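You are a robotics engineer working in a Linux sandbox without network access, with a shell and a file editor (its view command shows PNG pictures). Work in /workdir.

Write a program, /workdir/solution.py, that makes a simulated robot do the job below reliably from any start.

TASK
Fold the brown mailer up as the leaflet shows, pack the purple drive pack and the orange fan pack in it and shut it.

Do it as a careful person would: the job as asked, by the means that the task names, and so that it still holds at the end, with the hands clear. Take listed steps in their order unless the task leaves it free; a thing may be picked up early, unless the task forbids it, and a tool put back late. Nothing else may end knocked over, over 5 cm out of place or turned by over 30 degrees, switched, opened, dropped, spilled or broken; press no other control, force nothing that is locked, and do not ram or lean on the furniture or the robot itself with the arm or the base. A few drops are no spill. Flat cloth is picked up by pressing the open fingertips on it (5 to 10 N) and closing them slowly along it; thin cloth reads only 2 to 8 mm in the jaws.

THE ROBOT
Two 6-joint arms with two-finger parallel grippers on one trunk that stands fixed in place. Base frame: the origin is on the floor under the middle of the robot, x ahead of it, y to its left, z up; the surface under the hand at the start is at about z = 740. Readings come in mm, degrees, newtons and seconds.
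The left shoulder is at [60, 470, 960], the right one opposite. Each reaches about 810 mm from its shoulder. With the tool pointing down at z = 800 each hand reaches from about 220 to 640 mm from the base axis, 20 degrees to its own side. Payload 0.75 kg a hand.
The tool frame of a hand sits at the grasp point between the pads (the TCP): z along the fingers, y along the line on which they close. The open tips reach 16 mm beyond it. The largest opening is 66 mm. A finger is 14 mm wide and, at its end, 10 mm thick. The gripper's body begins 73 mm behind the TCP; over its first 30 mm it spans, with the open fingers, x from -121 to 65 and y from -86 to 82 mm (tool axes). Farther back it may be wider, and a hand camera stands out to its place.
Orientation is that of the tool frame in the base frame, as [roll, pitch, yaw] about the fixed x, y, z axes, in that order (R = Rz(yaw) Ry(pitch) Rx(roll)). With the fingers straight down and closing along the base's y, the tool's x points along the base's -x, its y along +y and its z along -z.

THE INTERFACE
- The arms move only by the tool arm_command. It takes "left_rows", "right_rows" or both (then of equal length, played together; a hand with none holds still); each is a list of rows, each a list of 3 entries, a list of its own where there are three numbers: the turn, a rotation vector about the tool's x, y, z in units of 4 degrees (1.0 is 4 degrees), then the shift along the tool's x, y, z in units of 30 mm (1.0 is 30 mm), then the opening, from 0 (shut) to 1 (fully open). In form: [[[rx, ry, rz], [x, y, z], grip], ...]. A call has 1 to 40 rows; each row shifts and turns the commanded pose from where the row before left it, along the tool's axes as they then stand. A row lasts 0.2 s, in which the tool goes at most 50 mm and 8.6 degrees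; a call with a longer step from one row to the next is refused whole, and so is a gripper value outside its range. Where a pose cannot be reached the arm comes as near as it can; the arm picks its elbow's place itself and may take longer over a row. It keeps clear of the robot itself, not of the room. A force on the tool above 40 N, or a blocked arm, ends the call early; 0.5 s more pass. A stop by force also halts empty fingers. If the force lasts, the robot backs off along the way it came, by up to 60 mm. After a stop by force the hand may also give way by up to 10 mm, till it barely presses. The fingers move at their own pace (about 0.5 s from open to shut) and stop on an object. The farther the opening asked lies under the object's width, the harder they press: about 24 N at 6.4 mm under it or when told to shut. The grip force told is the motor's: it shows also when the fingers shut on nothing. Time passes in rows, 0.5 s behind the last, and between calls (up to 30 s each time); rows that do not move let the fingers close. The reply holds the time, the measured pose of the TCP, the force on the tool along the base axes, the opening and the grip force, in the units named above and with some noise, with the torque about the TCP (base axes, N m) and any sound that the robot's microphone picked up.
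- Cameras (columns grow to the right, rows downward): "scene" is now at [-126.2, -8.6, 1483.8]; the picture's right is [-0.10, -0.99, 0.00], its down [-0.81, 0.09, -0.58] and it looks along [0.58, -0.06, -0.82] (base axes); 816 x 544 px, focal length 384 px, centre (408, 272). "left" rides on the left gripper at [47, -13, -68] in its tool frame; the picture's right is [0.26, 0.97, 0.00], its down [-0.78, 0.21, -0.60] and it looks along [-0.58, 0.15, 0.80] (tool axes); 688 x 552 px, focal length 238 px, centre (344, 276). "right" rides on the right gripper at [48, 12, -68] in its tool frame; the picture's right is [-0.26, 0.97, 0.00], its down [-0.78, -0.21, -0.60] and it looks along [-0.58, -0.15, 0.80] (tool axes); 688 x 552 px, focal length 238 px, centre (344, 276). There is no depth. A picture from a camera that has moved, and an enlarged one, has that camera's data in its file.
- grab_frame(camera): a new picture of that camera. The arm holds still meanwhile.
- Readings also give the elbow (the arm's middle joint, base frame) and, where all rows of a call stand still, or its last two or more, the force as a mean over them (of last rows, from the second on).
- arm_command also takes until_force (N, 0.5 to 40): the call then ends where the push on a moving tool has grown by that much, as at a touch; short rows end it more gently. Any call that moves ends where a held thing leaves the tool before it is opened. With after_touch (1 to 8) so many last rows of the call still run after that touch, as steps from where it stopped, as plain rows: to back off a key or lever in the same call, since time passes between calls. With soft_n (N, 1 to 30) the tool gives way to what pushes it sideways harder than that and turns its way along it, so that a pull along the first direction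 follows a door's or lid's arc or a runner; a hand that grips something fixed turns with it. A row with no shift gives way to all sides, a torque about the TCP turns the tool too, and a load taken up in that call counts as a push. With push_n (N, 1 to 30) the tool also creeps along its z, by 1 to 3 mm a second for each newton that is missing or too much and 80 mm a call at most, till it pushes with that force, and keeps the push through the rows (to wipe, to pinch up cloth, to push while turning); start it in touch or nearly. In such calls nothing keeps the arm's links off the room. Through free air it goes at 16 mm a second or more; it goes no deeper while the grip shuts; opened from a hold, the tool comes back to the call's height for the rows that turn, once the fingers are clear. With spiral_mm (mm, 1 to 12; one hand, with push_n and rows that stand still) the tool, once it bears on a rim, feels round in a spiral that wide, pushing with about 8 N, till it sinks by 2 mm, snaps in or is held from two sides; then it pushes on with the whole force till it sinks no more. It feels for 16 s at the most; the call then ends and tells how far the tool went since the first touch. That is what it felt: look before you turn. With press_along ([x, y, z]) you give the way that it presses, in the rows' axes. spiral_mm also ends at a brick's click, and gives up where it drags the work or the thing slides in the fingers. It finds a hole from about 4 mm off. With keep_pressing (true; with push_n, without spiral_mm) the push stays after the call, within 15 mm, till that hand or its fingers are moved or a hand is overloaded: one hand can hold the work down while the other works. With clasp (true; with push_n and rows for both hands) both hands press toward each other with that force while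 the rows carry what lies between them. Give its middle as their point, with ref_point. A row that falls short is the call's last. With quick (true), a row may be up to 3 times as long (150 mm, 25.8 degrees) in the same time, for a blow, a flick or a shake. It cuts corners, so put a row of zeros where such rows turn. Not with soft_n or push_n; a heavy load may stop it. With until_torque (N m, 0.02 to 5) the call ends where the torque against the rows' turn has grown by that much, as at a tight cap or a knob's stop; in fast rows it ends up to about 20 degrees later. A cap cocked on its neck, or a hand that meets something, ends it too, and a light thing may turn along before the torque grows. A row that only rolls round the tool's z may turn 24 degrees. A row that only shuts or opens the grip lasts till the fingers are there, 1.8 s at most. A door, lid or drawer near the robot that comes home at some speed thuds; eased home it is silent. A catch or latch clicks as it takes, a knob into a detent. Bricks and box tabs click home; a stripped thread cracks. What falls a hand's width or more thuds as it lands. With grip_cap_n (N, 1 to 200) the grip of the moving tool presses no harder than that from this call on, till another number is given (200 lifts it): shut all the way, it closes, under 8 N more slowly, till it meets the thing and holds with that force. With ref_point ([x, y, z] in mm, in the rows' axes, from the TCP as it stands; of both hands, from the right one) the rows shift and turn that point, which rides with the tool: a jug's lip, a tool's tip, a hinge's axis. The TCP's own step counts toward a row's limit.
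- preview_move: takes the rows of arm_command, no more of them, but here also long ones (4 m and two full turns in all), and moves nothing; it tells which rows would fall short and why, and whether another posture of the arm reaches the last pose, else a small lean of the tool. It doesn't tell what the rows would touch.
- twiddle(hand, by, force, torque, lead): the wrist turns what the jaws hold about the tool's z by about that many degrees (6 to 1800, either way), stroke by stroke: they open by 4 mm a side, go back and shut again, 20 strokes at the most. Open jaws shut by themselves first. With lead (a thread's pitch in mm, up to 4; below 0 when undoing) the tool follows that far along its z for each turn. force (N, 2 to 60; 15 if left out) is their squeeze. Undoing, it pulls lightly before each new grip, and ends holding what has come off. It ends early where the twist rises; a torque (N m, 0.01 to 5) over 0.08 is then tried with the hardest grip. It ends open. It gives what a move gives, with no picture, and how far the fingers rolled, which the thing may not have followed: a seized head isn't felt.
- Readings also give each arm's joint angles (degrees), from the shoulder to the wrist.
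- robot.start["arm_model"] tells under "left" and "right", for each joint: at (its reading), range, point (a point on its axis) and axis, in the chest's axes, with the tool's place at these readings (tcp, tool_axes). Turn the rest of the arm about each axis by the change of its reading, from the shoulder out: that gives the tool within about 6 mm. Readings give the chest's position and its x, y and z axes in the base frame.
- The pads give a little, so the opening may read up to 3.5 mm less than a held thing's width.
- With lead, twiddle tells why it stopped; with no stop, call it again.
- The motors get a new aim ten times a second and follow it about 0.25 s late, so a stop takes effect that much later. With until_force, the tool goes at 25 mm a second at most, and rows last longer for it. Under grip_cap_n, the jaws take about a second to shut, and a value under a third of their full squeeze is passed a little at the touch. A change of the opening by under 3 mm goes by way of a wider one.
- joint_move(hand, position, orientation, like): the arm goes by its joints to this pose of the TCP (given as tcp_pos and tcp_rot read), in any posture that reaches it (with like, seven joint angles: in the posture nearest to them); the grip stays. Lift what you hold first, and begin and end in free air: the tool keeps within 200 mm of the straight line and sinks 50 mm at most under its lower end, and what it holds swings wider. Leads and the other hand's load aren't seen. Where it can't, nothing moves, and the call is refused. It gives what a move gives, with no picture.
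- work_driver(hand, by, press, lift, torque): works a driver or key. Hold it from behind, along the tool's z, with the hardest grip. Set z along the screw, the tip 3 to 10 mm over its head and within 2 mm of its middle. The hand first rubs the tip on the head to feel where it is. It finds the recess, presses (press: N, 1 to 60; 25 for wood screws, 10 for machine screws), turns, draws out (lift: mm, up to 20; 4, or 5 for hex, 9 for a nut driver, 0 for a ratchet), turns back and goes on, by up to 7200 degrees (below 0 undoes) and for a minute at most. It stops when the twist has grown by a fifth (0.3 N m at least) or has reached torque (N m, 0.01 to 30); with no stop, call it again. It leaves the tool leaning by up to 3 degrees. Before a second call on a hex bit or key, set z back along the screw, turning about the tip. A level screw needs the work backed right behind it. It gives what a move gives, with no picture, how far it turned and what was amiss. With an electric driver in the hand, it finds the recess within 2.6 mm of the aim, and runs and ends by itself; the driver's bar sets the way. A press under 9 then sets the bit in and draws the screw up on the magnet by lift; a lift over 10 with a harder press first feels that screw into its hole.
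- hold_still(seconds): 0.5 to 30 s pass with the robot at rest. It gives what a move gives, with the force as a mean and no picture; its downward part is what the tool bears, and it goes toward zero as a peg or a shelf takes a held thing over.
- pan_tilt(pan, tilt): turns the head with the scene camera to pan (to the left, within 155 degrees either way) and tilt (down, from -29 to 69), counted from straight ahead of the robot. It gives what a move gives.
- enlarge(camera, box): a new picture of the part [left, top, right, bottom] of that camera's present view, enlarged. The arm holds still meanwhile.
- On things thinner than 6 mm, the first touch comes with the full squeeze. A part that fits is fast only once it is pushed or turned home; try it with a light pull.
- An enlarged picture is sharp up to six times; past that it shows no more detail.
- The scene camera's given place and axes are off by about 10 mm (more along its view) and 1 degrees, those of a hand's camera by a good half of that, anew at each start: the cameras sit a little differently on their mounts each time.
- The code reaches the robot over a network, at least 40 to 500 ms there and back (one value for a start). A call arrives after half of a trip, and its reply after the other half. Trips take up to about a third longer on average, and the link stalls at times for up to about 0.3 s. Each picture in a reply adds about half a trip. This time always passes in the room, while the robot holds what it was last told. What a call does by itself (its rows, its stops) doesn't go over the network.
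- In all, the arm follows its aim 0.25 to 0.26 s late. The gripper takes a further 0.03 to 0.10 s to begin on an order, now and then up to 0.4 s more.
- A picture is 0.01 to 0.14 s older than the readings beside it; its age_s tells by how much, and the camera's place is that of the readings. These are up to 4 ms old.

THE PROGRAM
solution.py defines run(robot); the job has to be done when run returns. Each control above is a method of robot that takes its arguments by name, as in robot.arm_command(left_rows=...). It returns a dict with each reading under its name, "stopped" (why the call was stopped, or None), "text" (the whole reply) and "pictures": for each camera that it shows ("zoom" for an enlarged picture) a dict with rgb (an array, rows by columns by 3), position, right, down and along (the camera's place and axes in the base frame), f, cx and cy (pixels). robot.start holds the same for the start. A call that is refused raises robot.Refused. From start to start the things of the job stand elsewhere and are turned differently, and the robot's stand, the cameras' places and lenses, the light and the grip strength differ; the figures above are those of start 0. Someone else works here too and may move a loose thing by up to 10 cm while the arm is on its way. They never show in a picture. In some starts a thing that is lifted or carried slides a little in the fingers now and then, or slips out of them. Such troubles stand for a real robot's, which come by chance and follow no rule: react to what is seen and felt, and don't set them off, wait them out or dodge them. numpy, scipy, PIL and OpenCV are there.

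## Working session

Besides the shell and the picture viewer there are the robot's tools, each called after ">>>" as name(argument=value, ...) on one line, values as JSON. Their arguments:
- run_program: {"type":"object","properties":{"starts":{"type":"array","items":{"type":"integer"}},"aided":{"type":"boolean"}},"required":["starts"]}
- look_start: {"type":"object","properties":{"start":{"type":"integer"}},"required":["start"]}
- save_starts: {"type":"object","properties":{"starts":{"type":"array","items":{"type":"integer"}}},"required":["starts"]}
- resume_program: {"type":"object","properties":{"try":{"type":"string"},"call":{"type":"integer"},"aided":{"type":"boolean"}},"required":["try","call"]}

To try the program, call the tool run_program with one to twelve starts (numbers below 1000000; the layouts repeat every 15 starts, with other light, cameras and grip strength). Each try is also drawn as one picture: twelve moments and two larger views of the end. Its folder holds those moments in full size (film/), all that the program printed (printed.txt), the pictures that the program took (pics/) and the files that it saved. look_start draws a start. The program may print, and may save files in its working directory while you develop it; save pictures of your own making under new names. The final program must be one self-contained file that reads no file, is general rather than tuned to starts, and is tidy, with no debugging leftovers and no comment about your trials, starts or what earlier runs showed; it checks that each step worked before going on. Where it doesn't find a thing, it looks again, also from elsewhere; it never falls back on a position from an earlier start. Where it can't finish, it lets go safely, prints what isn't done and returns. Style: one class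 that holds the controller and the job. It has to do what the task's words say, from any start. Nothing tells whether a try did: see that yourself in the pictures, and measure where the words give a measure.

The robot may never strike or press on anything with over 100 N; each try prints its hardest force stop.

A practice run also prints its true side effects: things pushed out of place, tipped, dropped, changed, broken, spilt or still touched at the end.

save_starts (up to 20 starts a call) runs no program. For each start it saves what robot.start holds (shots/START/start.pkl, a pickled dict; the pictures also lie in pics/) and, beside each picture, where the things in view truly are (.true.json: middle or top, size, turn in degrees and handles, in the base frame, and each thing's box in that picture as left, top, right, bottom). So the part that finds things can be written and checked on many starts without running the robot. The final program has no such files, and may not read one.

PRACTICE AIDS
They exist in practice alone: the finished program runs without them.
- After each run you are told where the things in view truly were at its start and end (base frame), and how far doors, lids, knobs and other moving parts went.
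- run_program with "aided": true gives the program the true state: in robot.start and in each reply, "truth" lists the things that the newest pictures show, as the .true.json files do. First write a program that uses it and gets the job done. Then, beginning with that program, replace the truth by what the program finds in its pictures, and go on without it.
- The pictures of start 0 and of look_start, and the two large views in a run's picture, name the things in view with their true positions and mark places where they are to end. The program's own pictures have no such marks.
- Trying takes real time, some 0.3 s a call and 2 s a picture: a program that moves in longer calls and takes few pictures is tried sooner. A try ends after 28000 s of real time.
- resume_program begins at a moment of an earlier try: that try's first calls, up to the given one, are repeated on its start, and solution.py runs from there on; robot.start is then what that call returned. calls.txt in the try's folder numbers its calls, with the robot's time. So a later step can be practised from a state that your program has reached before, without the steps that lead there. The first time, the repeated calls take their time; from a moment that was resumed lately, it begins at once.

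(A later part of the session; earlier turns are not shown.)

>>> run_program(starts=[44,45,48,53,31], aided=true)

```text
start 44: the program ran to its end; ended at 1167 s after 404 calls; force stops 0; side effects: none; picture: runs/059_start44/film.png
truly, at the start (base frame, mm): brown mailer middle [291.0, 47.0, 741.0], turned -126.0 degrees; purple drive pack middle [486.0, 275.0, 748.0], turned -27.0 degrees; brown mailer inside top [294.0, 45.0, 742.0], turned -126.0 degrees; orange fan pack middle [272.0, -300.0, 748.0], turned -11.0 degrees; brown mailer right lid wing middle [351.0, -130.0, 741.0], turned to 0.0 degrees (shut 90.0, open 0.0); brown mailer right back ear middle [284.0, -89.0, 741.0], turned to 0.0 degrees (shut 90.0, open 0.0); brown mailer lid middle [414.0, -42.0, 741.0], turned to -0.0 degrees (shut 90.0, open 0.0); brown mailer back wall middle [353.0, 2.0, 741.0], turned to -0.0 degrees (shut 90.0, open 0.0); brown mailer right outer wall middle [218.0, -53.0, 741.0], turned to -0.0 degrees (shut 90.0, open 0.0); brown mailer right wall top middle [200.0, -77.0, 741.0], turned to -0.0 degrees (shut 90.0, open 0.0); brown mailer tuck flap middle [472.0, -85.0, 741.0], turned to -0.0 degrees (shut 90.0, open 0.0); brown mailer right inner wall middle [183.0, -101.0, 741.0], turned to -0.0 degrees (shut 90.0, open 0.0); blue processor pack middle [368.0, -323.0, 748.0], turned -97.0 degrees; brown mailer left outer wall middle [364.0, 147.0, 741.0], turned to -0.0 degrees (shut 90.0, open 0.0); brown mailer left front ear middle [298.0, 184.0, 741.0], turned to -0.0 degrees (shut 90.0, open 0.0); brown mailer left wall top middle [382.0, 172.0, 741.0], turned to -0.0 degrees (shut 90.0, open 0.0)
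truly, at the end (base frame, mm): brown mailer middle [373.0, 40.0, 741.0], turned -91.0 degrees; purple drive pack middle [486.0, 275.0, 748.0], turned -27.0 degrees; brown mailer inside top [377.0, 40.0, 742.0], turned -91.0 degrees; orange fan pack middle [272.0, -300.0, 748.0], turned -11.0 degrees; thumb nut middle [336.0, -427.0, 766.0], turned -90.0 degrees; thumb nut middle [336.0, -463.0, 766.0], turned -90.0 degrees; thumb nut middle [336.0, -499.0, 766.0], turned -90.0 degrees; white fan plug middle [428.0, -440.0, 758.0], turned -90.0 degrees; blue processor pack middle [368.0, -323.0, 748.0], turned -97.0 degrees; thumb nut middle [336.0, -535.0, 766.0], turned -90.0 degrees; green memory pack middle [266.0, 266.0, 748.0], turned 31.0 degrees; fan lead middle [496.0, -464.0, 759.0]; finned heatsink middle [436.0, -555.0, 758.0], turned -94.0 degrees; brown mailer left lid wing middle [440.0, 147.0, 842.0], turned to -0.4 degrees (shut 90.0, open 0.0); new processor middle [336.0, -592.0, 758.0], turned -87.0 degrees; brown mailer left wall top middle [375.0, 134.0, 797.0], turned to 91.0 degrees (shut 90.0, open 0.0)
truly, parts that move: brown mailer right lid wing turns from 90 (shut) to 0 (open) degrees: 0 at the start, -5.8 to 0.3 on the way, -0 at the end; brown mailer right back ear turns from 90 (shut) to 0 (open) degrees: 0 at the start, -12.9 to 164.8 on the way, 89.4 at the end; brown mailer lid turns from 90 (shut) to 0 (open) degrees: -0 at the start, -49.8 to 0.5 on the way, -22.6 at the end; brown mailer back wall turns from 90 (shut) to 0 (open) degrees: -0 at the start, -0 to 151.5 on the way, 91.3 at the end; brown mailer right outer wall turns from 90 (shut) to 0 (open) degrees: -0 at the start, -0 to 90.6 on the way, 89.5 at the end; brown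 mailer right wall top turns from 90 (shut) to 0 (open) degrees: -0 at the start, -0 to 99.8 on the way, 92.4 at the end; brown mailer tuck flap turns from 90 (shut) to 0 (open) degrees: -0 at the start, -1.2 to 0.2 on the way, -0.6 at the end; brown mailer right inner wall turns from 90 (shut) to 0 (open) degrees: -0 at the start, -0 to 136.1 on the way, 86.8 at the end

start 45: the program ran to its end; ended at 1381 s after 521 calls; force stops 0; side effects: none; picture: runs/059_start45/film.png
truly, at the start (base frame, mm): brown mailer middle [398.0, 114.0, 741.0], turned -60.0 degrees; purple drive pack middle [505.0, 321.0, 750.0], turned -168.0 degrees; brown mailer inside top [402.0, 116.0, 742.0], turned -60.0 degrees; orange fan pack middle [310.0, -161.0, 748.0], turned 126.0 degrees; brown mailer left lid wing middle [477.0, 284.0, 741.0], turned to -0.0 degrees (shut 90.0, open 0.0); green memory pack middle [436.0, 395.0, 748.0], turned -4.0 degrees; brown mailer left back ear middle [406.0, 251.0, 741.0], turned to 0.0 degrees (shut 90.0, open 0.0); blue processor pack middle [395.0, -180.0, 748.0], turned -94.0 degrees; brown mailer left wall top middle [322.0, 248.0, 741.0], turned to 0.0 degrees (shut 90.0, open 0.0); brown mailer left outer wall middle [337.0, 222.0, 741.0], turned to -0.0 degrees (shut 90.0, open 0.0); brown mailer right front ear middle [391.0, -22.0, 741.0], turned to -0.0 degrees (shut 90.0, open 0.0); brown mailer left inner wall middle [307.0, 274.0, 741.0], turned to 0.0 degrees (shut 90.0, open 0.0); brown mailer lid middle [530.0, 190.0, 741.0], turned to -0.0 degrees (shut 90.0, open 0.0); brown mailer back wall middle [465.0, 152.0, 741.0], turned to -0.0 degrees (shut 90.0, open 0.0); brown mailer tuck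 flap middle [593.0, 226.0, 741.0], turned to 0.0 degrees (shut 90.0, open 0.0); black adapter pack middle [473.0, -166.0, 748.0], turned -85.0 degrees
truly, at the end (base frame, mm): brown mailer middle [365.0, 93.0, 741.0], turned -91.0 degrees; purple drive pack middle [575.0, 447.0, 748.0], turned 149.0 degrees; brown mailer inside top [369.0, 93.0, 742.0], turned -91.0 degrees; orange fan pack middle [305.0, -197.0, 748.0], turned 146.0 degrees; thumb nut middle [386.0, -399.0, 766.0], turned -90.0 degrees; thumb nut middle [386.0, -363.0, 766.0], turned -90.0 degrees; thumb nut middle [386.0, -435.0, 766.0], turned -90.0 degrees; thumb nut middle [386.0, -327.0, 766.0], turned -90.0 degrees; new processor middle [386.0, -492.0, 758.0], turned -87.0 degrees; green memory pack middle [436.0, 395.0, 748.0], turned -4.0 degrees; brown mailer left lid wing middle [433.0, 200.0, 842.0], turned to 0.8 degrees (shut 90.0, open 0.0); white fan plug middle [478.0, -340.0, 758.0], turned -90.0 degrees; brown mailer left wall top middle [366.0, 187.0, 797.0], turned to 90.0 degrees (shut 90.0, open 0.0); finned heatsink middle [486.0, -455.0, 758.0], turned -94.0 degrees; brown mailer left front ear middle [337.0, 187.0, 769.0], turned to 89.4 degrees (shut 90.0, open 0.0); brown mailer left outer wall middle [366.0, 189.0, 769.0], turned to 89.5 degrees (shut 90.0, open 0.0)
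truly, parts that move: brown mailer left lid wing turns from 90 (shut) to 0 (open) degrees: -0 at the start, -23.8 to 44.7 on the way, 0.8 at the end; brown mailer left back ear turns from 90 (shut) to 0 (open) degrees: 0 at the start, -19.6 to 160.3 on the way, 89.4 at the end; brown mailer left wall top turns from 90 (shut) to 0 (open) degrees: 0 at the start, 0 to 97.2 on the way, 90 at the end; brown mailer left outer wall turns from 90 (shut) to 0 (open) degrees: -0 at the start, -0.6 to 90.9 on the way, 89.5 at the end; brown mailer right front ear turns from 90 (shut) to 0 (open) degrees: -0 at the start, -10.3 to 144.8 on the way, 89.4 at the end; brown mailer left inner wall turns from 90 (shut) to 0 (open) degrees: 0 at the start, -3.9 to 136.1 on the way, 89.3 at the end; brown mailer lid turns from 90 (shut) to 0 (open) degrees: -0 at the start, -45.9 to 0.1 on the way, -21.6 at the end; brown mailer back wall turns from 90 (shut) to 0 (open) degrees: -0 at the start, -0.1 to 148.9 on the way, 89.7 at the end

start 48: the program ran to its end; ended at 1009 s after 320 calls; force stops 0; side effects: none; picture: runs/059_start48/film.png
truly, at the start (base frame, mm): brown mailer middle [366.0, -50.0, 741.0], turned -93.0 degrees; purple drive pack middle [660.0, 277.0, 748.0], turned 158.0 degrees; brown mailer inside top [370.0, -50.0, 742.0], turned -93.0 degrees; orange fan pack middle [354.0, -324.0, 748.0], turned 33.0 degrees; brown mailer right front ear middle [285.0, -160.0, 741.0], turned to -0.0 degrees (shut 90.0, open 0.0); brown mailer front wall middle [290.0, -46.0, 741.0], turned to 0.0 degrees (shut 90.0, open 0.0); brown mailer right outer wall middle [359.0, -174.0, 741.0], turned to -0.0 degrees (shut 90.0, open 0.0);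 brown mailer right wall top middle [357.0, -204.0, 741.0], turned to -0.0 degrees (shut 90.0, open 0.0); brown mailer right inner wall middle [355.0, -234.0, 741.0], turned to -0.0 degrees (shut 90.0, open 0.0); brown mailer right back ear middle [434.0, -169.0, 741.0], turned to 0.0 degrees (shut 90.0, open 0.0); brown mailer back wall middle [442.0, -55.0, 741.0], turned to -0.0 degrees (shut 90.0, open 0.0); brown mailer left front ear middle [298.0, 68.0, 741.0], turned to -0.0 degrees (shut 90.0, open 0.0); brown mailer left outer wall middle [373.0, 74.0, 741.0], turned to -0.0 degrees (shut 90.0, open 0.0); black adapter pack middle [475.0, -244.0, 748.0], turned -115.0 degrees; brown mailer right lid wing middle [512.0, -167.0, 741.0], turned to 0.0 degrees (shut 90.0, open 0.0); brown mailer left wall top middle [375.0, 104.0, 741.0], turned to -0.0 degrees (shut 90.0, open 0.0)
truly, at the end (base frame, mm): brown mailer middle [407.0, -35.0, 741.0], turned -92.0 degrees; purple drive pack middle [660.0, 277.0, 748.0], turned 158.0 degrees; brown mailer inside top [411.0, -35.0, 742.0], turned -92.0 degrees; orange fan pack middle [354.0, -324.0, 748.0], turned 33.0 degrees; thumb nut middle [436.0, -477.0, 766.0], turned -90.0 degrees; thumb nut middle [436.0, -513.0, 766.0], turned -90.0 degrees; blue processor pack middle [479.0, -361.0, 748.0], turned -91.0 degrees; thumb nut middle [436.0, -549.0, 766.0], turned -90.0 degrees; green memory pack middle [430.0, 268.0, 748.0], turned 29.0 degrees; thumb nut middle [436.0, -585.0, 766.0], turned -90.0 degrees; brown mailer right lid wing middle [470.0, -146.0, 842.0], turned to -0.2 degrees (shut 90.0, open 0.0); black adapter pack middle [475.0, -244.0, 748.0], turned -115.0 degrees; white fan plug middle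 [528.0, -490.0, 758.0], turned -90.0 degrees; brown mailer right wall top middle [403.0, -129.0, 797.0], turned to 88.1 degrees (shut 90.0, open 0.0); brown mailer right front ear middle [372.0, -128.0, 770.0], turned to 89.3 degrees (shut 90.0, open 0.0); brown mailer right outer wall middle [403.0, -131.0, 769.0], turned to 89.5 degrees (shut 90.0, open 0.0)
truly, parts that move: brown mailer right front ear turns from 90 (shut) to 0 (open) degrees: -0 at the start, -21.7 to 141.3 on the way, 89.3 at the end; brown mailer front wall turns from 90 (shut) to 0 (open) degrees: 0 at the start, 0 to 146.8 on the way, 83 at the end; brown mailer right outer wall turns from 90 (shut) to 0 (open) degrees: -0 at the start, -0 to 89.9 on the way, 89.5 at the end; brown mailer right wall top turns from 90 (shut) to 0 (open) degrees: -0 at the start, -0.1 to 89.4 on the way, 88.1 at the end; brown mailer right inner wall turns from 90 (shut) to 0 (open) degrees: -0 at the start, -0.1 to 109.3 on the way, 91.1 at the end; brown mailer right back ear turns from 90 (shut) to 0 (open) degrees: 0 at the start, -7.5 to 161.7 on the way, 89.4 at the end; brown mailer back wall turns from 90 (shut) to 0 (open) degrees: -0 at the start, -0.1 to 144.2 on the way, 88.8 at the end; brown mailer left front ear turns from 90 (shut) to 0 (open) degrees: -0 at the start, -21.7 to 140.9 on the way, 89.3 at the end

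start 53: the program ran to its end; ended at 1493 s after 486 calls; force stops 0; side effects: none; picture: runs/059_start53/film.png
truly, at the start (base frame, mm): brown mailer middle [330.0, -57.0, 741.0], turned -92.0 degrees; purple drive pack middle [498.0, 160.0, 748.0], turned 42.0 degrees; brown mailer inside top [334.0, -57.0, 742.0], turned -92.0 degrees; orange fan pack middle [293.0, -331.0, 748.0], turned 34.0 degrees; brown mailer left wall top middle [336.0, 97.0, 741.0], turned to -0.0 degrees (shut 90.0, open 0.0); brown mailer left inner wall middle [337.0, 127.0, 741.0], turned to -0.0 degrees (shut 90.0, open 0.0); brown mailer left outer wall middle [335.0, 67.0, 741.0], turned to -0.0 degrees (shut 90.0, open 0.0); brown mailer left back ear middle [409.0, 54.0, 741.0], turned to 0.0 degrees (shut 90.0, open 0.0); black adapter pack middle [422.0, -272.0, 748.0], turned -108.0 degrees; brown mailer left front ear middle [260.0, 60.0, 741.0], turned to -0.0 degrees (shut 90.0, open 0.0); brown mailer right inner wall middle [324.0, -241.0, 741.0], turned to -0.0 degrees (shut 90.0, open 0.0); brown mailer right wall top middle [325.0, -211.0, 741.0], turned to -0.0 degrees (shut 90.0, open 0.0); green memory pack middle [352.0, 250.0, 748.0], turned 5.0 degrees; brown mailer right outer wall middle [326.0, -181.0, 741.0], turned to -0.0 degrees (shut 90.0, open 0.0); brown mailer right back ear middle [401.0, -174.0, 741.0], turned to 0.0 degrees (shut 90.0, open 0.0); brown mailer left lid wing middle [487.0, 45.0, 741.0], turned to 0.0 degrees (shut 90.0, open 0.0)
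truly, at the end (base frame, mm): brown mailer middle [383.0, -40.0, 741.0], turned -90.0 degrees; purple drive pack middle [498.0, 160.0, 748.0], turned 42.0 degrees; brown mailer inside top [387.0, -40.0, 742.0], turned -90.0 degrees; orange fan pack middle [293.0, -331.0, 748.0], turned 34.0 degrees; blue processor pack middle [379.0, -420.0, 748.0], turned -99.0 degrees; thumb nut middle [386.0, -527.0, 766.0], turned -90.0 degrees; green memory pack middle [352.0, 250.0, 748.0], turned 5.0 degrees; thumb nut middle [386.0, -563.0, 766.0], turned -90.0 degrees; black adapter pack middle [422.0, -273.0, 748.0], turned -108.0 degrees; brown mailer right lid wing middle [448.0, -148.0, 842.0], turned to -0.1 degrees (shut 90.0, open 0.0); thumb nut middle [386.0, -599.0, 766.0], turned -90.0 degrees; white fan plug middle [478.0, -540.0, 758.0], turned -90.0 degrees; brown mailer right wall top middle [383.0, -133.0, 797.0], turned to 91.0 degrees (shut 90.0, open 0.0); thumb nut middle [386.0, -635.0, 766.0], turned -90.0 degrees; brown mailer right front ear middle [355.0, -133.0, 768.0], turned to 89.4 degrees (shut 90.0, open 0.0); brown mailer right outer wall middle [383.0, -136.0, 769.0], turned to 89.5 degrees (shut 90.0, open 0.0)
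truly, parts that move: brown mailer left wall top turns from 90 (shut) to 0 (open) degrees: -0 at the start, -0.1 to 98.6 on the way, 91.6 at the end; brown mailer left inner wall turns from 90 (shut) to 0 (open) degrees: -0 at the start, -3.7 to 113.3 on the way, 87.7 at the end; brown mailer left outer wall turns from 90 (shut) to 0 (open) degrees: -0 at the start, -0.1 to 90.8 on the way, 89.5 at the end; brown mailer left back ear turns from 90 (shut) to 0 (open) degrees: 0 at the start, -1.2 to 158.2 on the way, 89.4 at the end; brown mailer left front ear turns from 90 (shut) to 0 (open) degrees: -0 at the start, -21.9 to 137.1 on the way, 89.4 at the end; brown mailer right inner wall turns from 90 (shut) to 0 (open) degrees: -0 at the start, -0.9 to 141.2 on the way, 88.3 at the end; brown mailer right wall top turns from 90 (shut) to 0 (open) degrees: -0 at the start, -0.1 to 98.3 on the way, 91 at the end; brown mailer right outer wall turns from 90 (shut) to 0 (open) degrees: -0 at the start, -0 to 90.6 on the way, 89.5 at the end

start 31: the program ran to its end; ended at 1209 s after 448 calls; force stops 0; side effects: none; picture: runs/059_start31/film.png
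truly, at the start (base frame, mm): brown mailer middle [330.0, -18.0, 741.0], turned -76.0 degrees; purple drive pack middle [476.0, 219.0, 748.0], turned -8.0 degrees; brown mailer inside top [334.0, -17.0, 742.0], turned -76.0 degrees; orange fan pack middle [299.0, -320.0, 748.0], turned -124.0 degrees; brown mailer left outer wall middle [301.0, 102.0, 741.0], turned to -0.0 degrees (shut 90.0, open 0.0); brown mailer left wall top middle [294.0, 132.0, 741.0], turned to -0.0 degrees (shut 90.0, open 0.0); brown mailer left back ear middle [376.0, 111.0, 741.0], turned to 0.0 degrees (shut 90.0, open 0.0); brown mailer left inner wall middle [287.0, 160.0, 741.0], turned to -0.0 degrees (shut 90.0, open 0.0); green memory pack middle [317.0, 235.0, 748.0], turned 24.0 degrees; brown mailer left front ear middle [231.0, 75.0, 741.0], turned to -0.0 degrees (shut 90.0, open 0.0); brown mailer left lid wing middle [453.0, 123.0, 741.0], turned to 0.0 degrees (shut 90.0, open 0.0); brown mailer back wall middle [405.0, 0.0, 741.0], turned to -0.0 degrees (shut 90.0, open 0.0); blue processor pack middle [387.0, -343.0, 748.0], turned -88.0 degrees; brown mailer right inner wall middle [374.0, -197.0, 741.0], turned to -0.0 degrees (shut 90.0, open 0.0); brown mailer right wall top middle [367.0, -168.0, 741.0], turned to -0.0 degrees (shut 90.0, open 0.0); brown mailer front wall middle [256.0, -36.0, 741.0], turned to 0.0 degrees (shut 90.0, open 0.0)
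truly, at the end (base frame, mm): brown mailer middle [379.0, -25.0, 741.0], turned -91.0 degrees; purple drive pack middle [476.0, 219.0, 748.0], turned -8.0 degrees; brown mailer inside top [383.0, -25.0, 742.0], turned -91.0 degrees; orange fan pack middle [299.0, -320.0, 748.0], turned -124.0 degrees; thumb nut middle [386.0, -477.0, 766.0], turned -90.0 degrees; blue processor pack middle [387.0, -343.0, 748.0], turned -88.0 degrees; thumb nut middle [386.0, -513.0, 766.0], turned -90.0 degrees; thumb nut middle [386.0, -549.0, 766.0], turned -90.0 degrees; green memory pack middle [317.0, 235.0, 748.0], turned 24.0 degrees; white fan plug middle [478.0, -490.0, 758.0], turned -90.0 degrees; thumb nut middle [386.0, -585.0, 766.0], turned -90.0 degrees; brown mailer right lid wing middle [443.0, -135.0, 842.0], turned to -0.2 degrees (shut 90.0, open 0.0); black adapter pack middle [527.0, -281.0, 748.0], turned -99.0 degrees; brown mailer right wall top middle [377.0, -119.0, 797.0], turned to 89.1 degrees (shut 90.0, open 0.0); fan lead middle [546.0, -515.0, 759.0]; brown mailer right front ear middle [347.0, -118.0, 769.0], turned to 89.4 degrees (shut 90.0, open 0.0)
truly, parts that move: brown mailer left outer wall turns from 90 (shut) to 0 (open) degrees: -0 at the start, -0.1 to 90.6 on the way, 89.5 at the end; brown mailer left wall top turns from 90 (shut) to 0 (open) degrees: -0 at the start, -0 to 93.9 on the way, 93.5 at the end; brown mailer left back ear turns from 90 (shut) to 0 (open) degrees: 0 at the start, -1.3 to 154.9 on the way, 89.4 at the end; brown mailer left inner wall turns from 90 (shut) to 0 (open) degrees: -0 at the start, -0 to 107.7 on the way, 85.8 at the end; brown mailer left front ear turns from 90 (shut) to 0 (open) degrees: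 -0 at the start, -18.9 to 139.9 on the way, 89.4 at the end; brown mailer left lid wing turns from 90 (shut) to 0 (open) degrees: 0 at the start, -0.5 to 0.5 on the way, -0.1 at the end; brown mailer back wall turns from 90 (shut) to 0 (open) degrees: -0 at the start, -0 to 146.3 on the way, 91.3 at the end; brown mailer right inner wall turns from 90 (shut) to 0 (open) degrees: -0 at the start, -0 to 132 on the way, 90.2 at the end
```

```bash
cd /workdir; python3 dev/sides.py 059 | cut -c1-150;  for s in 44 45 48 53 31; do awk '/== raise_back/,/== fold_ear/' runs/059_start$s/log.txt | grep "w1\.\|w0\.[5-9]" | cut -c1-130 | sed -n '2,6p'; echo; done; grep -H "!! [Fsm]" runs/059_start*/log.txt | cut -c10-150
```

```text
059 31 left    B=None F=None t=None i=None be=None fe=None e=None sq=(73, 108, 87, 83) click None left tab did not click home
059 31 left+   B=87 F=83 t=91 i=89 be=90 fe=91 e=[0.9 2.3 2.4] sq=None click 283 
059 31 right   B=None F=None t=None i=None be=None fe=None e=None sq=(53, 127, 87, 83) click None right tab did not click home
059 31 right+  B=91 F=83 t=94 i=62 be=90 fe=88 e=[1.6 0.4 0.9] sq=(72, 108, 91, 83) click 1 
059 44 left    B=None F=None t=None i=None be=None fe=None e=None sq=(72, 108, 88, 89) click 1 
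059 44 right   B=None F=None t=None i=None be=None fe=None e=None sq=(53, 127, 91, 89) click None right tab did not click home
059 44 right+  B=91 F=89 t=99 i=42 be=90 fe=88 e=[1.6 3.4 0.6] sq=(72, 108, 91, 89) click 1 
059 45 left    B=None F=None t=None i=None be=None fe=None e=None sq=(52, 127, 89, 82) click None left tab did not click home
059 45 left+   B=91 F=86 t=97 i=-4 be=98 fe=131 e=[ 2.2 -1.4  1.7] sq=(68, 112, 91, 84) click 1 
059 45 right   B=None F=None t=None i=None be=None fe=None e=None sq=(52, 127, 91, 84) click None right tab did not click home
059 45 right+  B=91 F=84 t=95 i=58 be=90 fe=89 e=[0.6 1.2 1. ] sq=(73, 108, 91, 84) click 1 
059 48 left    B=None F=None t=None i=None be=None fe=None e=None sq=(71, 109, 89, 82) click 1 
059 48 right   B=None F=None t=None i=None be=None fe=None e=None sq=(71, 109, 89, 82) click 1 
059 53 left    B=None F=None t=None i=None be=None fe=None e=None sq=(65, 113, 89, 83) click None left tab did not click home
059 53 left+   B=92 F=87 t=98 i=-4 be=94 fe=126 e=[ 0.6 -1.3 -0.7] sq=(72, 108, 90, 87) click 1 
059 53 right   B=None F=None t=None i=None be=None fe=None e=None sq=(53, 127, 90, 87) click None right tab did not click home
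059 53 right+  B=90 F=87 t=98 i=-1 be=89 fe=128 e=[1.  2.  0.4] sq=None click None right fingers are off their way 
059 53 right++ B=90 F=87 t=98 i=12 be=105 fe=88 e=[-0.4  3.1  0.1] sq=(72, 108, 90, 87) click 1 
#138 l[ 39 110 109] e[ 7.   0.4 11.2] F[3 0 9] w1.1 H[-1 0 -2][ 1 1 14] | base[0 0 1] 3 B=89 Lw=-2
#139 l[ 32 110 109] e[ 7.9  0.3 10.8] F[ 2 -1 11] w0.9 | base[0 0 1] 3 B=95 lid=-6
#140 l[ 32 110 109] e[ 7.8  0.3 10.8] F[ 3 -1 10] w0.9 | base[0 0 1] 3
#141 l[ 32 110 109] e[ 5.6  0.  10.3] F[-1  1 20] w0.9 | base[0 0 1] 3 B=99 lid=-11
#145 l[ -3 108  83] e[ 3.8 -0.5  9.5] F[-1  1 10] w0.9 | base[10 -2  6] 4 tilt3 B=148 lid=-46 Lbe=-13 Lo=3 Lw=-26

#196 l[ 39 110 109] e[3.3 0.1 5.3] F[ 1 -4  3] w0.7 H[-1 -1 -3][ 0 1 12] | base[0 2 1] 2 B=95 lid=-6 Lw=-1
#197 l[ 35 110 109] e[3.5 0.1 4.6] F[ 4 -1  4] w0.7 | base[0 2 1] 2 B=99 lid=-10
#198 l[ 35 110 109] e[3.4 0.1 4.6] F[ 4 -2  4] w0.7 | base[0 2 1] 2
#199 l[ 35 110 109] e[1.4 0.1 4.1] F[ 1 -2 15] w0.7 | base[0 2 1] 2 B=102 lid=-14
#203 l[ -3 108  83] e[2.4 0.3 6.3] F[-2  1 11] w0.6 | base[2 2 3] 2 tilt1 B=147 lid=-44 Lbe=-10 Lw=-24

#117 r[  39 -110  109] e[ 6.1 -2.5  1.6] F[3 0 0] w0.9 H[-1 1 -2][ 2 -2 12] | base[1 2 1] -0 B=93 lid=-4 Rw=0
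#118 r[  33 -110  109] e[ 7.5 -2.7  1.3] F[ 3 -1 -1] w1.0 | base[1 2 1] -0 B=97 lid=-8
#119 r[  33 -110  109] e[ 7.4 -2.7  1.3] F[ 3 -2  1] w0.9 | base[1 2 1] -0
#120 r[  33 -110  109] e[ 4.5 -2.7  0.3] F[ 1 -1  9] w0.9 | base[1 2 1] -0 B=101 lid=-13
#124 r[  -3 -108   83] e[ 2.1 -1.2  4.5] F[-2 -3  8] w0.9 | base[4 5 3] -2 tilt1 B=144 lid=-42 Rbe=-6 Rw=-26

#116 r[  39 -110  109] e[ 6.1 -0.3  6.4] F[ 2 -1  5] w1.3 H[-1 2 -2][ 5 -7 12] | base[-1 -2  1] -2 B=89 Rw=0
#117 r[  33 -110  109] e[ 7.1 -0.4  6.1] F[1 0 4] w1.3 | base[-2 -1  1] -2 B=94 lid=-4
#118 r[  33 -110  109] e[ 6.7 -0.3  6.1] F[2 0 3] w1.3 | base[-2 -1  1] -2
#119 r[  33 -110  109] e[ 4.2 -0.4  5.6] F[ 0 -2 14] w1.3 | base[-2 -1  1] -2 B=98 lid=-10
#123 r[  -3 -108   83] e[1.6 1.5 7.4] F[-2 -2  9] w1.2 | base[6 3 4] -3 tilt2 B=146 lid=-43 Rbe=-9 Rw=-26

#119 r[  39 -110  109] e[ 7.8 -2.9  5.8] F[ 3 -3  2] w0.8 H[-1 2 -3][ 4 -8 14] | base[1 5 1] 0 B=88 Rw=2
#120 r[  31 -110  109] e[ 7.1 -2.7  5.6] F[ 1 -3  2] w0.8 H[-2 2 -3][ 2 -4 14] | base[1 5 1] 0 B=96 lid=-8
#121 r[  31 -110  109] e[ 7.2 -2.7  5.6] F[ 1 -3  1] w0.8 | base[1 6 1] 0
#122 r[  31 -110  109] e[ 5.5 -2.3  4.7] F[ 1 -3 15] w0.7 | base[1 6 1] 0 B=99 lid=-11
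#126 r[  -3 -108   83] e[1.4 1.1 7.5] F[-4 -1  9] w0.7 | base[ 8 11  2] -3 tilt1 B=145 lid=-43 Rbe=-8 Rw=-25

start31/log.txt:   !! Failed: 249 the left tab did not click home
start31/log.txt:   !! Failed: 355 the right tab did not click home
start44/log.txt:   !! Failed: 333 the right tab did not click home
start44/log.txt:   !! stop 380 stopped in row 9 (right hand): the held thing left the tool; the commanded pose is now the measured one
start45/log.txt:   !! Failed: 327 the left tab did not click home
start45/log.txt:   !! stop 376 stopped in row 4 (left hand): the held thing left the tool; the commanded pose is now the measured one
start45/log.txt:   !! Failed: 453 the right tab did not click home
start53/log.txt:   !! Failed: 247 the left tab did not click home
start53/log.txt:   !! Failed: 369 the right tab did not click home
start53/log.txt:   !! Failed: 418 the right fingers are off their way at the side wall
```

```bash
cd /workdir; cp -r src /tmp/src_run060; cat src/*.py > solution.py; cp solution.py dev/clean060.py; python3 -c "
import ast;ast.parse(open('solution.py').read())"; python3 -m pyflakes solution.py 2>&1 | head; wc solution.py
```

```text
python3.13: No module named pyflakes
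 1767 11726 93640 solution.py
```

>>> run_program(starts=[60,61,62,63,64,65,66,67,68,69,70,71])

```text
start 60: the program ran to its end; ended at 1499 s after 537 calls; force stops 0; side effects: none; picture: runs/060_start60/film.png
truly, at the start (base frame, mm): brown mailer middle [398.0, 114.0, 741.0], turned -60.0 degrees; purple drive pack middle [505.0, 321.0, 750.0], turned -168.0 degrees; brown mailer inside top [402.0, 116.0, 742.0], turned -60.0 degrees; orange fan pack middle [310.0, -161.0, 748.0], turned 126.0 degrees; brown mailer left inner wall middle [307.0, 274.0, 741.0], turned to 0.0 degrees (shut 90.0, open 0.0); brown mailer left wall top middle [322.0, 248.0, 741.0], turned to 0.0 degrees (shut 90.0, open 0.0); brown mailer left back ear middle [406.0, 251.0, 741.0], turned to 0.0 degrees (shut 90.0, open 0.0); brown mailer left outer wall middle [337.0, 222.0, 741.0], turned to -0.0 degrees (shut 90.0, open 0.0); green memory pack middle [436.0, 395.0, 748.0], turned -4.0 degrees; brown mailer left lid wing middle [477.0, 284.0, 741.0], turned to -0.0 degrees (shut 90.0, open 0.0); brown mailer left front ear middle [277.0, 176.0, 741.0], turned to -0.0 degrees (shut 90.0, open 0.0); brown mailer back wall middle [465.0, 152.0, 741.0], turned to -0.0 degrees (shut 90.0, open 0.0); brown mailer right front ear middle [391.0, -22.0, 741.0], turned to -0.0 degrees (shut 90.0, open 0.0); brown mailer front wall middle [332.0, 76.0, 741.0], turned to -0.0 degrees (shut 90.0, open 0.0); brown mailer lid middle [530.0, 190.0, 741.0], turned to -0.0 degrees (shut 90.0, open 0.0); brown mailer right outer wall middle [460.0, 7.0, 741.0], turned to -0.0 degrees (shut 90.0, open 0.0)
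truly, at the end (base frame, mm): brown mailer middle [361.0, 86.0, 741.0], turned -94.0 degrees; purple drive pack middle [367.0, 111.0, 750.0], turned 86.0 degrees; brown mailer inside top [365.0, 86.0, 742.0], turned -94.0 degrees; orange fan pack middle [365.0, 33.0, 750.0], turned -2.0 degrees; thumb nut middle [386.0, -399.0, 766.0], turned -90.0 degrees; thumb nut middle [386.0, -363.0, 766.0], turned -90.0 degrees; thumb nut middle [386.0, -435.0, 766.0], turned -90.0 degrees; thumb nut middle [386.0, -327.0, 766.0], turned -90.0 degrees; new processor middle [386.0, -492.0, 758.0], turned -87.0 degrees; green memory pack middle [436.0, 395.0, 748.0], turned -4.0 degrees; white fan plug middle [478.0, -340.0, 758.0], turned -90.0 degrees; finned heatsink middle [486.0, -455.0, 758.0], turned -94.0 degrees; brown mailer left wall top middle [368.0, 180.0, 797.0], turned to 94.1 degrees (shut 90.0, open 0.0); brown mailer left front ear middle [338.0, 182.0, 769.0], turned to 89.4 degrees (shut 90.0, open 0.0); brown mailer left outer wall middle [368.0, 182.0, 769.0], turned to 89.5 degrees (shut 90.0, open 0.0); brown mailer left lid wing middle [367.0, 172.0, 775.0], turned to 93.3 degrees (shut 90.0, open 0.0)
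truly, parts that move: brown mailer left inner wall turns from 90 (shut) to 0 (open) degrees: 0 at the start, 0 to 109.6 on the way, 85.1 at the end; brown mailer left wall top turns from 90 (shut) to 0 (open) degrees: 0 at the start, 0 to 100.1 on the way, 94.1 at the end; brown mailer left back ear turns from 90 (shut) to 0 (open) degrees: 0 at the start, -20.4 to 161.2 on the way, 89.4 at the end; brown mailer left outer wall turns from 90 (shut) to 0 (open) degrees: -0 at the start, -0 to 90.8 on the way, 89.5 at the end; brown mailer left lid wing turns from 90 (shut) to 0 (open) degrees: -0 at the start, -22.5 to 156.6 on the way, 93.3 at the end; brown mailer left front ear turns from 90 (shut) to 0 (open) degrees: -0 at the start, -14.8 to 144.5 on the way, 89.4 at the end; brown mailer back wall turns from 90 (shut) to 0 (open) degrees: -0 at the start, -0.1 to 149.2 on the way, 91.4 at the end; brown mailer right front ear turns from 90 (shut) to 0 (open) degrees: -0 at the start, -14.8 to 138.9 on the way, 89.4 at the end
The mailer is folded, packed and shut.

start 61: the program ran to its end; ended at 1465 s after 476 calls; force stops 0; side effects: none; picture: runs/060_start61/film.png
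truly, at the start (base frame, mm): brown mailer middle [330.0, -18.0, 741.0], turned -76.0 degrees; purple drive pack middle [476.0, 219.0, 748.0], turned -8.0 degrees; brown mailer inside top [334.0, -17.0, 742.0], turned -76.0 degrees; orange fan pack middle [299.0, -320.0, 748.0], turned -124.0 degrees; brown mailer right inner wall middle [374.0, -197.0, 741.0], turned to -0.0 degrees (shut 90.0, open 0.0); brown mailer left back ear middle [376.0, 111.0, 741.0], turned to 0.0 degrees (shut 90.0, open 0.0); brown mailer left outer wall middle [301.0, 102.0, 741.0], turned to -0.0 degrees (shut 90.0, open 0.0); brown mailer left wall top middle [294.0, 132.0, 741.0], turned to -0.0 degrees (shut 90.0, open 0.0); brown mailer right wall top middle [367.0, -168.0, 741.0], turned to -0.0 degrees (shut 90.0, open 0.0); blue processor pack middle [387.0, -343.0, 748.0], turned -88.0 degrees; brown mailer left inner wall middle [287.0, 160.0, 741.0], turned to -0.0 degrees (shut 90.0, open 0.0); brown mailer right outer wall middle [360.0, -139.0, 741.0], turned to -0.0 degrees (shut 90.0, open 0.0); brown mailer back wall middle [405.0, 0.0, 741.0], turned to -0.0 degrees (shut 90.0, open 0.0); brown mailer left front ear middle [231.0, 75.0, 741.0], turned to -0.0 degrees (shut 90.0, open 0.0); brown mailer left lid wing middle [453.0, 123.0, 741.0], turned to 0.0 degrees (shut 90.0, open 0.0); black adapter pack middle [527.0, -281.0, 748.0], turned -99.0 degrees
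truly, at the end (base frame, mm): brown mailer middle [382.0, -33.0, 741.0], turned -96.0 degrees; purple drive pack middle [389.0, -9.0, 750.0], turned -95.0 degrees; brown mailer inside top [386.0, -34.0, 742.0], turned -96.0 degrees; orange fan pack middle [391.0, -89.0, 750.0], turned 88.0 degrees; thumb nut middle [386.0, -477.0, 766.0], turned -90.0 degrees; blue processor pack middle [387.0, -343.0, 748.0], turned -88.0 degrees; thumb nut middle [386.0, -513.0, 766.0], turned -90.0 degrees; thumb nut middle [386.0, -549.0, 766.0], turned -90.0 degrees; green memory pack middle [317.0, 235.0, 748.0], turned 24.0 degrees; white fan plug middle [478.0, -490.0, 758.0], turned -90.0 degrees; thumb nut middle [386.0, -585.0, 766.0], turned -90.0 degrees; brown mailer right wall top middle [373.0, -127.0, 797.0], turned to 94.5 degrees (shut 90.0, open 0.0); black adapter pack middle [527.0, -281.0, 748.0], turned -99.0 degrees; brown mailer right outer wall middle [372.0, -129.0, 769.0], turned to 89.5 degrees (shut 90.0, open 0.0); brown mailer right front ear middle [343.0, -123.0, 769.0], turned to 89.4 degrees (shut 90.0, open 0.0); brown mailer right inner wall middle [373.0, -124.0, 769.0], turned to 84.7 degrees (shut 90.0, open 0.0)
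truly, parts that move: brown mailer right inner wall turns from 90 (shut) to 0 (open) degrees: -0 at the start, -0.1 to 109 on the way, 84.7 at the end; brown mailer left back ear turns from 90 (shut) to 0 (open) degrees: 0 at the start, -5.3 to 160.4 on the way, 89.4 at the end; brown mailer left outer wall turns from 90 (shut) to 0 (open) degrees: -0 at the start, -0 to 90.5 on the way, 89.5 at the end; brown mailer left wall top turns from 90 (shut) to 0 (open) degrees: -0 at the start, -0 to 92.6 on the way, 89.8 at the end; brown mailer right wall top turns from 90 (shut) to 0 (open) degrees: -0 at the start, -0.1 to 97.8 on the way, 94.5 at the end; brown mailer left inner wall turns from 90 (shut) to 0 (open) degrees: -0 at the start, -0 to 107.9 on the way, 89.4 at the end; brown mailer right outer wall turns from 90 (shut) to 0 (open) degrees: -0 at the start, -0 to 90.1 on the way, 89.5 at the end; brown mailer back wall turns from 90 (shut) to 0 (open) degrees: -0 at the start, -0.1 to 148.2 on the way, 91.4 at the end
The mailer is folded, packed and shut.

start 62: the program ran to its end; ended at 1364 s after 476 calls; force stops 0; side effects: none; picture: runs/060_start62/film.png
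truly, at the start (base frame, mm): brown mailer middle [334.0, 105.0, 741.0], turned -100.0 degrees; purple drive pack middle [562.0, 410.0, 748.0], turned -141.0 degrees; brown mailer inside top [338.0, 104.0, 742.0], turned -100.0 degrees; orange fan pack middle [324.0, -240.0, 748.0], turned 175.0 degrees; brown mailer right inner wall middle [302.0, -76.0, 741.0], turned to -0.0 degrees (shut 90.0, open 0.0); brown mailer right wall top middle [307.0, -47.0, 741.0], turned to -0.0 degrees (shut 90.0, open 0.0); brown mailer right outer wall middle [313.0, -17.0, 741.0], turned to -0.0 degrees (shut 90.0, open 0.0); brown mailer right back ear middle [388.0, -20.0, 741.0], turned to 0.0 degrees (shut 90.0, open 0.0); brown mailer right lid wing middle [466.0, -28.0, 741.0], turned to 0.0 degrees (shut 90.0, open 0.0); brown mailer right front ear middle [241.0, 6.0, 741.0], turned to -0.0 degrees (shut 90.0, open 0.0); blue processor pack middle [419.0, -207.0, 748.0], turned -114.0 degrees; brown mailer back wall middle [410.0, 92.0, 741.0], turned to -0.0 degrees (shut 90.0, open 0.0); brown mailer lid middle [484.0, 79.0, 741.0], turned to -0.0 degrees (shut 90.0, open 0.0); brown mailer front wall middle [259.0, 118.0, 741.0], turned to 0.0 degrees (shut 90.0, open 0.0); thumb nut middle [386.0, -327.0, 766.0], turned -90.0 degrees; brown mailer left inner wall middle [366.0, 286.0, 741.0], turned to -0.0 degrees (shut 90.0, open 0.0)
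truly, at the end (base frame, mm): brown mailer middle [371.0, 74.0, 741.0], turned -95.0 degrees; purple drive pack middle [374.0, 99.0, 750.0], turned 86.0 degrees; brown mailer inside top [375.0, 74.0, 742.0], turned -95.0 degrees; orange fan pack middle [372.0, 20.0, 750.0], turned -92.0 degrees; thumb nut middle [386.0, -399.0, 766.0], turned -90.0 degrees; thumb nut middle [386.0, -363.0, 766.0], turned -90.0 degrees; thumb nut middle [386.0, -435.0, 766.0], turned -90.0 degrees; thumb nut middle [386.0, -327.0, 766.0], turned -90.0 degrees; green memory pack middle [364.0, 379.0, 748.0], turned 15.0 degrees; new processor middle [386.0, -492.0, 758.0], turned -87.0 degrees; white fan plug middle [478.0, -340.0, 758.0], turned -90.0 degrees; finned heatsink middle [486.0, -455.0, 758.0], turned -94.0 degrees; brown mailer left wall top middle [378.0, 167.0, 797.0], turned to 91.4 degrees (shut 90.0, open 0.0); brown mailer left front ear middle [348.0, 170.0, 769.0], turned to 89.4 degrees (shut 90.0, open 0.0); brown mailer left outer wall middle [378.0, 170.0, 769.0], turned to 89.5 degrees (shut 90.0, open 0.0); brown mailer left lid wing middle [377.0, 160.0, 775.0], turned to 92.7 degrees (shut 90.0, open 0.0)
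truly, parts that move: brown mailer right inner wall turns from 90 (shut) to 0 (open) degrees: -0 at the start, -0 to 109 on the way, 84.6 at the end; brown mailer right wall top turns from 90 (shut) to 0 (open) degrees: -0 at the start, -0.1 to 97.3 on the way, 94.7 at the end; brown mailer right outer wall turns from 90 (shut) to 0 (open) degrees: -0 at the start, -0 to 90.5 on the way, 89.6 at the end; brown mailer right back ear turns from 90 (shut) to 0 (open) degrees: 0 at the start, -1.1 to 166.1 on the way, 91.2 at the end; brown mailer right lid wing turns from 90 (shut) to 0 (open) degrees: 0 at the start, -7.3 to 158.4 on the way, 93.1 at the end; brown mailer right front ear turns from 90 (shut) to 0 (open) degrees: -0 at the start, -13.4 to 137.2 on the way, 89.4 at the end; brown mailer back wall turns from 90 (shut) to 0 (open) degrees: -0 at the start, -0.1 to 144.8 on the way, 91.4 at the end; brown mailer lid turns from 90 (shut) to 0 (open) degrees: -0 at the start, -42.3 to 91.1 on the way, 90.6 at the end
The mailer is folded, packed and shut.

start 63: the program ran to its end; ended at 1396 s after 493 calls; force stops 0; side effects: none; picture: runs/060_start63/film.png
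truly, at the start (base frame, mm): brown mailer middle [366.0, -50.0, 741.0], turned -93.0 degrees; purple drive pack middle [660.0, 278.0, 748.0], turned 158.0 degrees; brown mailer inside top [370.0, -50.0, 742.0], turned -93.0 degrees; orange fan pack middle [354.0, -323.0, 748.0], turned 33.0 degrees; brown mailer right wall top middle [357.0, -204.0, 741.0], turned to -0.0 degrees (shut 90.0, open 0.0); brown mailer right outer wall middle [359.0, -174.0, 741.0], turned to -0.0 degrees (shut 90.0, open 0.0); brown mailer right inner wall middle [355.0, -234.0, 741.0], turned to -0.0 degrees (shut 90.0, open 0.0); brown mailer right back ear middle [434.0, -168.0, 741.0], turned to 0.0 degrees (shut 90.0, open 0.0); brown mailer right front ear middle [285.0, -160.0, 741.0], turned to -0.0 degrees (shut 90.0, open 0.0); black adapter pack middle [475.0, -244.0, 748.0], turned -115.0 degrees; brown mailer right lid wing middle [512.0, -167.0, 741.0], turned to 0.0 degrees (shut 90.0, open 0.0); brown mailer back wall middle [442.0, -54.0, 741.0], turned to -0.0 degrees (shut 90.0, open 0.0); brown mailer front wall middle [290.0, -46.0, 741.0], turned to 0.0 degrees (shut 90.0, open 0.0); blue processor pack middle [479.0, -361.0, 748.0], turned -91.0 degrees; brown mailer lid middle [518.0, -59.0, 741.0], turned to -0.0 degrees (shut 90.0, open 0.0); brown mailer tuck flap middle [590.0, -63.0, 741.0], turned to -0.0 degrees (shut 90.0, open 0.0)
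truly, at the end (base frame, mm): brown mailer middle [402.0, -44.0, 741.0], turned -95.0 degrees; purple drive pack middle [408.0, -21.0, 750.0], turned 85.0 degrees; brown mailer inside top [406.0, -44.0, 742.0], turned -95.0 degrees; orange fan pack middle [405.0, -100.0, 750.0], turned 175.0 degrees; thumb nut middle [436.0, -477.0, 766.0], turned -90.0 degrees; thumb nut middle [436.0, -513.0, 766.0], turned -90.0 degrees; blue processor pack middle [479.0, -361.0, 748.0], turned -91.0 degrees; thumb nut middle [436.0, -549.0, 766.0], turned -90.0 degrees; green memory pack middle [430.0, 268.0, 748.0], turned 29.0 degrees; thumb nut middle [436.0, -585.0, 766.0], turned -90.0 degrees; black adapter pack middle [475.0, -244.0, 748.0], turned -115.0 degrees; white fan plug middle [528.0, -490.0, 758.0], turned -90.0 degrees; brown mailer right wall top middle [394.0, -138.0, 797.0], turned to 94.6 degrees (shut 90.0, open 0.0); brown mailer right front ear middle [365.0, -135.0, 769.0], turned to 89.4 degrees (shut 90.0, open 0.0); brown mailer right outer wall middle [394.0, -140.0, 769.0], turned to 89.5 degrees (shut 90.0, open 0.0); brown mailer right inner wall middle [395.0, -135.0, 769.0], turned to 84.7 degrees (shut 90.0, open 0.0)
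truly, parts that move: brown mailer right wall top turns from 90 (shut) to 0 (open) degrees: -0 at the start, -0.1 to 96.4 on the way, 94.6 at the end; brown mailer right outer wall turns from 90 (shut) to 0 (open) degrees: -0 at the start, -0 to 90 on the way, 89.5 at the end; brown mailer right inner wall turns from 90 (shut) to 0 (open) degrees: -0 at the start, -0.1 to 108.3 on the way, 84.7 at the end; brown mailer right back ear turns from 90 (shut) to 0 (open) degrees: 0 at the start, -8.5 to 160.5 on the way, 89.4 at the end; brown mailer right front ear turns from 90 (shut) to 0 (open) degrees: -0 at the start, -14.7 to 143.1 on the way, 89.4 at the end; brown mailer right lid wing turns from 90 (shut) to 0 (open) degrees: 0 at the start, -25.7 to 156.9 on the way, 93.5 at the end; brown mailer back wall turns from 90 (shut) to 0 (open) degrees: -0 at the start, -0 to 144.7 on the way, 91.4 at the end; brown mailer front wall turns from 90 (shut) to 0 (open) degrees: 0 at the start, 0 to 144.9 on the way, 85.6 at the end
The mailer is folded, packed and shut.

start 64: the program ran to its end; ended at 1425 s after 511 calls; force stops 0; side effects: none; picture: runs/060_start64/film.png
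truly, at the start (base frame, mm): brown mailer middle [321.0, 50.0, 741.0], turned -59.0 degrees; purple drive pack middle [455.0, 234.0, 750.0], turned -167.0 degrees; brown mailer inside top [324.0, 52.0, 742.0], turned -59.0 degrees; orange fan pack middle [280.0, -191.0, 748.0], turned 160.0 degrees; brown mailer right front ear middle [315.0, -86.0, 741.0], turned to -0.0 degrees (shut 90.0, open 0.0); brown mailer front wall middle [255.0, 12.0, 741.0], turned to 0.0 degrees (shut 90.0, open 0.0); brown mailer right outer wall middle [384.0, -56.0, 741.0], turned to -0.0 degrees (shut 90.0, open 0.0); brown mailer right wall top middle [399.0, -82.0, 741.0], turned to -0.0 degrees (shut 90.0, open 0.0); brown mailer left lid wing middle [397.0, 221.0, 741.0], turned to -0.0 degrees (shut 90.0, open 0.0); brown mailer right inner wall middle [415.0, -108.0, 741.0], turned to -0.0 degrees (shut 90.0, open 0.0); brown mailer left back ear middle [327.0, 187.0, 741.0], turned to 0.0 degrees (shut 90.0, open 0.0); green memory pack middle [265.0, 310.0, 748.0], turned 2.0 degrees; brown mailer right back ear middle [443.0, -10.0, 741.0], turned to 0.0 degrees (shut 90.0, open 0.0); brown mailer back wall middle [387.0, 89.0, 741.0], turned to -0.0 degrees (shut 90.0, open 0.0); brown mailer left wall top middle [242.0, 183.0, 741.0], turned to -0.0 degrees (shut 90.0, open 0.0); brown mailer left outer wall middle [257.0, 157.0, 741.0], turned to 0.0 degrees (shut 90.0, open 0.0)
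truly, at the end (base frame, mm): brown mailer middle [357.0, 51.0, 741.0], turned -93.0 degrees; purple drive pack middle [364.0, 77.0, 750.0], turned 87.0 degrees; brown mailer inside top [361.0, 51.0, 742.0], turned -93.0 degrees; orange fan pack middle [360.0, -2.0, 750.0], turned 179.0 degrees; thumb nut middle [336.0, -427.0, 766.0], turned -90.0 degrees; thumb nut middle [336.0, -463.0, 766.0], turned -90.0 degrees; thumb nut middle [336.0, -499.0, 766.0], turned -90.0 degrees; white fan plug middle [428.0, -440.0, 758.0], turned -90.0 degrees; blue processor pack middle [364.0, -303.0, 748.0], turned -116.0 degrees; thumb nut middle [336.0, -535.0, 766.0], turned -90.0 degrees; green memory pack middle [265.0, 310.0, 748.0], turned 2.0 degrees; fan lead middle [496.0, -465.0, 759.0]; finned heatsink middle [436.0, -555.0, 758.0], turned -94.0 degrees; new processor middle [336.0, -592.0, 758.0], turned -87.0 degrees; brown mailer left wall top middle [363.0, 145.0, 797.0], turned to 90.6 degrees (shut 90.0, open 0.0); brown mailer left front ear middle [333.0, 146.0, 769.0], turned to 89.4 degrees (shut 90.0, open 0.0)
truly, parts that move: brown mailer right front ear turns from 90 (shut) to 0 (open) degrees: -0 at the start, -18.4 to 140.3 on the way, 89.8 at the end; brown mailer front wall turns from 90 (shut) to 0 (open) degrees: 0 at the start, 0 to 145.7 on the way, 86.1 at the end; brown mailer right outer wall turns from 90 (shut) to 0 (open) degrees: -0 at the start, -0.1 to 90.4 on the way, 89.5 at the end; brown mailer right wall top turns from 90 (shut) to 0 (open) degrees: -0 at the start, -0.1 to 92.3 on the way, 90.9 at the end; brown mailer left lid wing turns from 90 (shut) to 0 (open) degrees: -0 at the start, -24.4 to 156.1 on the way, 92.7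 at the end; brown mailer right inner wall turns from 90 (shut) to 0 (open) degrees: -0 at the start, -0 to 108.4 on the way, 88.4 at the end; brown mailer left back ear turns from 90 (shut) to 0 (open) degrees: 0 at the start, -17.9 to 163.4 on the way, 89.4 at the end; brown mailer right back ear turns from 90 (shut) to 0 (open) degrees: 0 at the start, -6.8 to 161.7 on the way, 89.9 at the end
The mailer is folded, packed and shut.

start 65: the program ran to its end; ended at 1565 s after 480 calls; force stops 0; side effects: none; picture: runs/060_start65/film.png
truly, at the start (base frame, mm): brown mailer middle [344.0, 103.0, 741.0], turned -113.0 degrees; purple drive pack middle [586.0, 373.0, 748.0], turned -157.0 degrees; brown mailer inside top [348.0, 101.0, 742.0], turned -113.0 degrees; orange fan pack middle [306.0, -236.0, 748.0], turned -116.0 degrees; brown mailer right back ear middle [369.0, -31.0, 741.0], turned to 0.0 degrees (shut 90.0, open 0.0); green memory pack middle [338.0, 344.0, 748.0], turned 12.0 degrees; brown mailer right wall top middle [284.0, -39.0, 741.0], turned to -0.0 degrees (shut 90.0, open 0.0); brown mailer right inner wall middle [273.0, -67.0, 741.0], turned to -0.0 degrees (shut 90.0, open 0.0); black adapter pack middle [389.0, -163.0, 748.0], turned -81.0 degrees; brown mailer right outer wall middle [296.0, -11.0, 741.0], turned to -0.0 degrees (shut 90.0, open 0.0); brown mailer left inner wall middle [415.0, 272.0, 741.0], turned to -0.0 degrees (shut 90.0, open 0.0); brown mailer right lid wing middle [443.0, -56.0, 741.0], turned to 0.0 degrees (shut 90.0, open 0.0); brown mailer left wall top middle [404.0, 245.0, 741.0], turned to -0.0 degrees (shut 90.0, open 0.0); brown mailer left outer wall middle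 [392.0, 217.0, 741.0], turned to -0.0 degrees (shut 90.0, open 0.0); brown mailer left front ear middle [320.0, 237.0, 741.0], turned to -0.0 degrees (shut 90.0, open 0.0); brown mailer right front ear middle [231.0, 27.0, 741.0], turned to -0.0 degrees (shut 90.0, open 0.0)
truly, at the end (base frame, mm): brown mailer middle [365.0, 85.0, 741.0], turned -93.0 degrees; purple drive pack middle [370.0, 111.0, 750.0], turned 88.0 degrees; brown mailer inside top [369.0, 85.0, 742.0], turned -93.0 degrees; orange fan pack middle [366.0, 32.0, 750.0], turned -2.0 degrees; thumb nut middle [386.0, -377.0, 766.0], turned -90.0 degrees; thumb nut middle [386.0, -413.0, 766.0], turned -90.0 degrees; thumb nut middle [386.0, -449.0, 766.0], turned -90.0 degrees; green memory pack middle [338.0, 344.0, 748.0], turned 12.0 degrees; thumb nut middle [386.0, -485.0, 766.0], turned -90.0 degrees; white fan plug middle [478.0, -390.0, 758.0], turned -90.0 degrees; blue processor pack middle [384.0, -258.0, 748.0], turned -92.0 degrees; brown mailer left wall top middle [370.0, 179.0, 797.0], turned to 93.3 degrees (shut 90.0, open 0.0); new processor middle [386.0, -542.0, 758.0], turned -87.0 degrees; brown mailer left outer wall middle [370.0, 181.0, 769.0], turned to 89.5 degrees (shut 90.0, open 0.0); brown mailer left lid wing middle [369.0, 171.0, 775.0], turned to 93.1 degrees (shut 90.0, open 0.0); brown mailer left inner wall middle [370.0, 176.0, 769.0], turned to 85.9 degrees (shut 90.0, open 0.0)
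truly, parts that move: brown mailer right back ear turns from 90 (shut) to 0 (open) degrees: 0 at the start, -1.2 to 155.4 on the way, 90 at the end; brown mailer right wall top turns from 90 (shut) to 0 (open) degrees: -0 at the start, -0.1 to 97.3 on the way, 91.9 at the end; brown mailer right inner wall turns from 90 (shut) to 0 (open) degrees: -0 at the start, -0.1 to 109.6 on the way, 87.3 at the end; brown mailer right outer wall turns from 90 (shut) to 0 (open) degrees: -0 at the start, -0 to 90.4 on the way, 89.5 at the end; brown mailer left inner wall turns from 90 (shut) to 0 (open) degrees: -0 at the start, -0.1 to 107.7 on the way, 85.9 at the end; brown mailer right lid wing turns from 90 (shut) to 0 (open) degrees: 0 at the start, -9.4 to 159.3 on the way, 93.7 at the end; brown mailer left wall top turns from 90 (shut) to 0 (open) degrees: -0 at the start, -0.1 to 95.6 on the way, 93.3 at the end; brown mailer left outer wall turns from 90 (shut) to 0 (open) degrees: -0 at the start, -0.1 to 89.8 on the way, 89.5 at the end
The mailer is folded, packed and shut.

start 66: the program ran to its end; ended at 1412 s after 495 calls; force stops 0; side effects: none; picture: runs/060_start66/film.png
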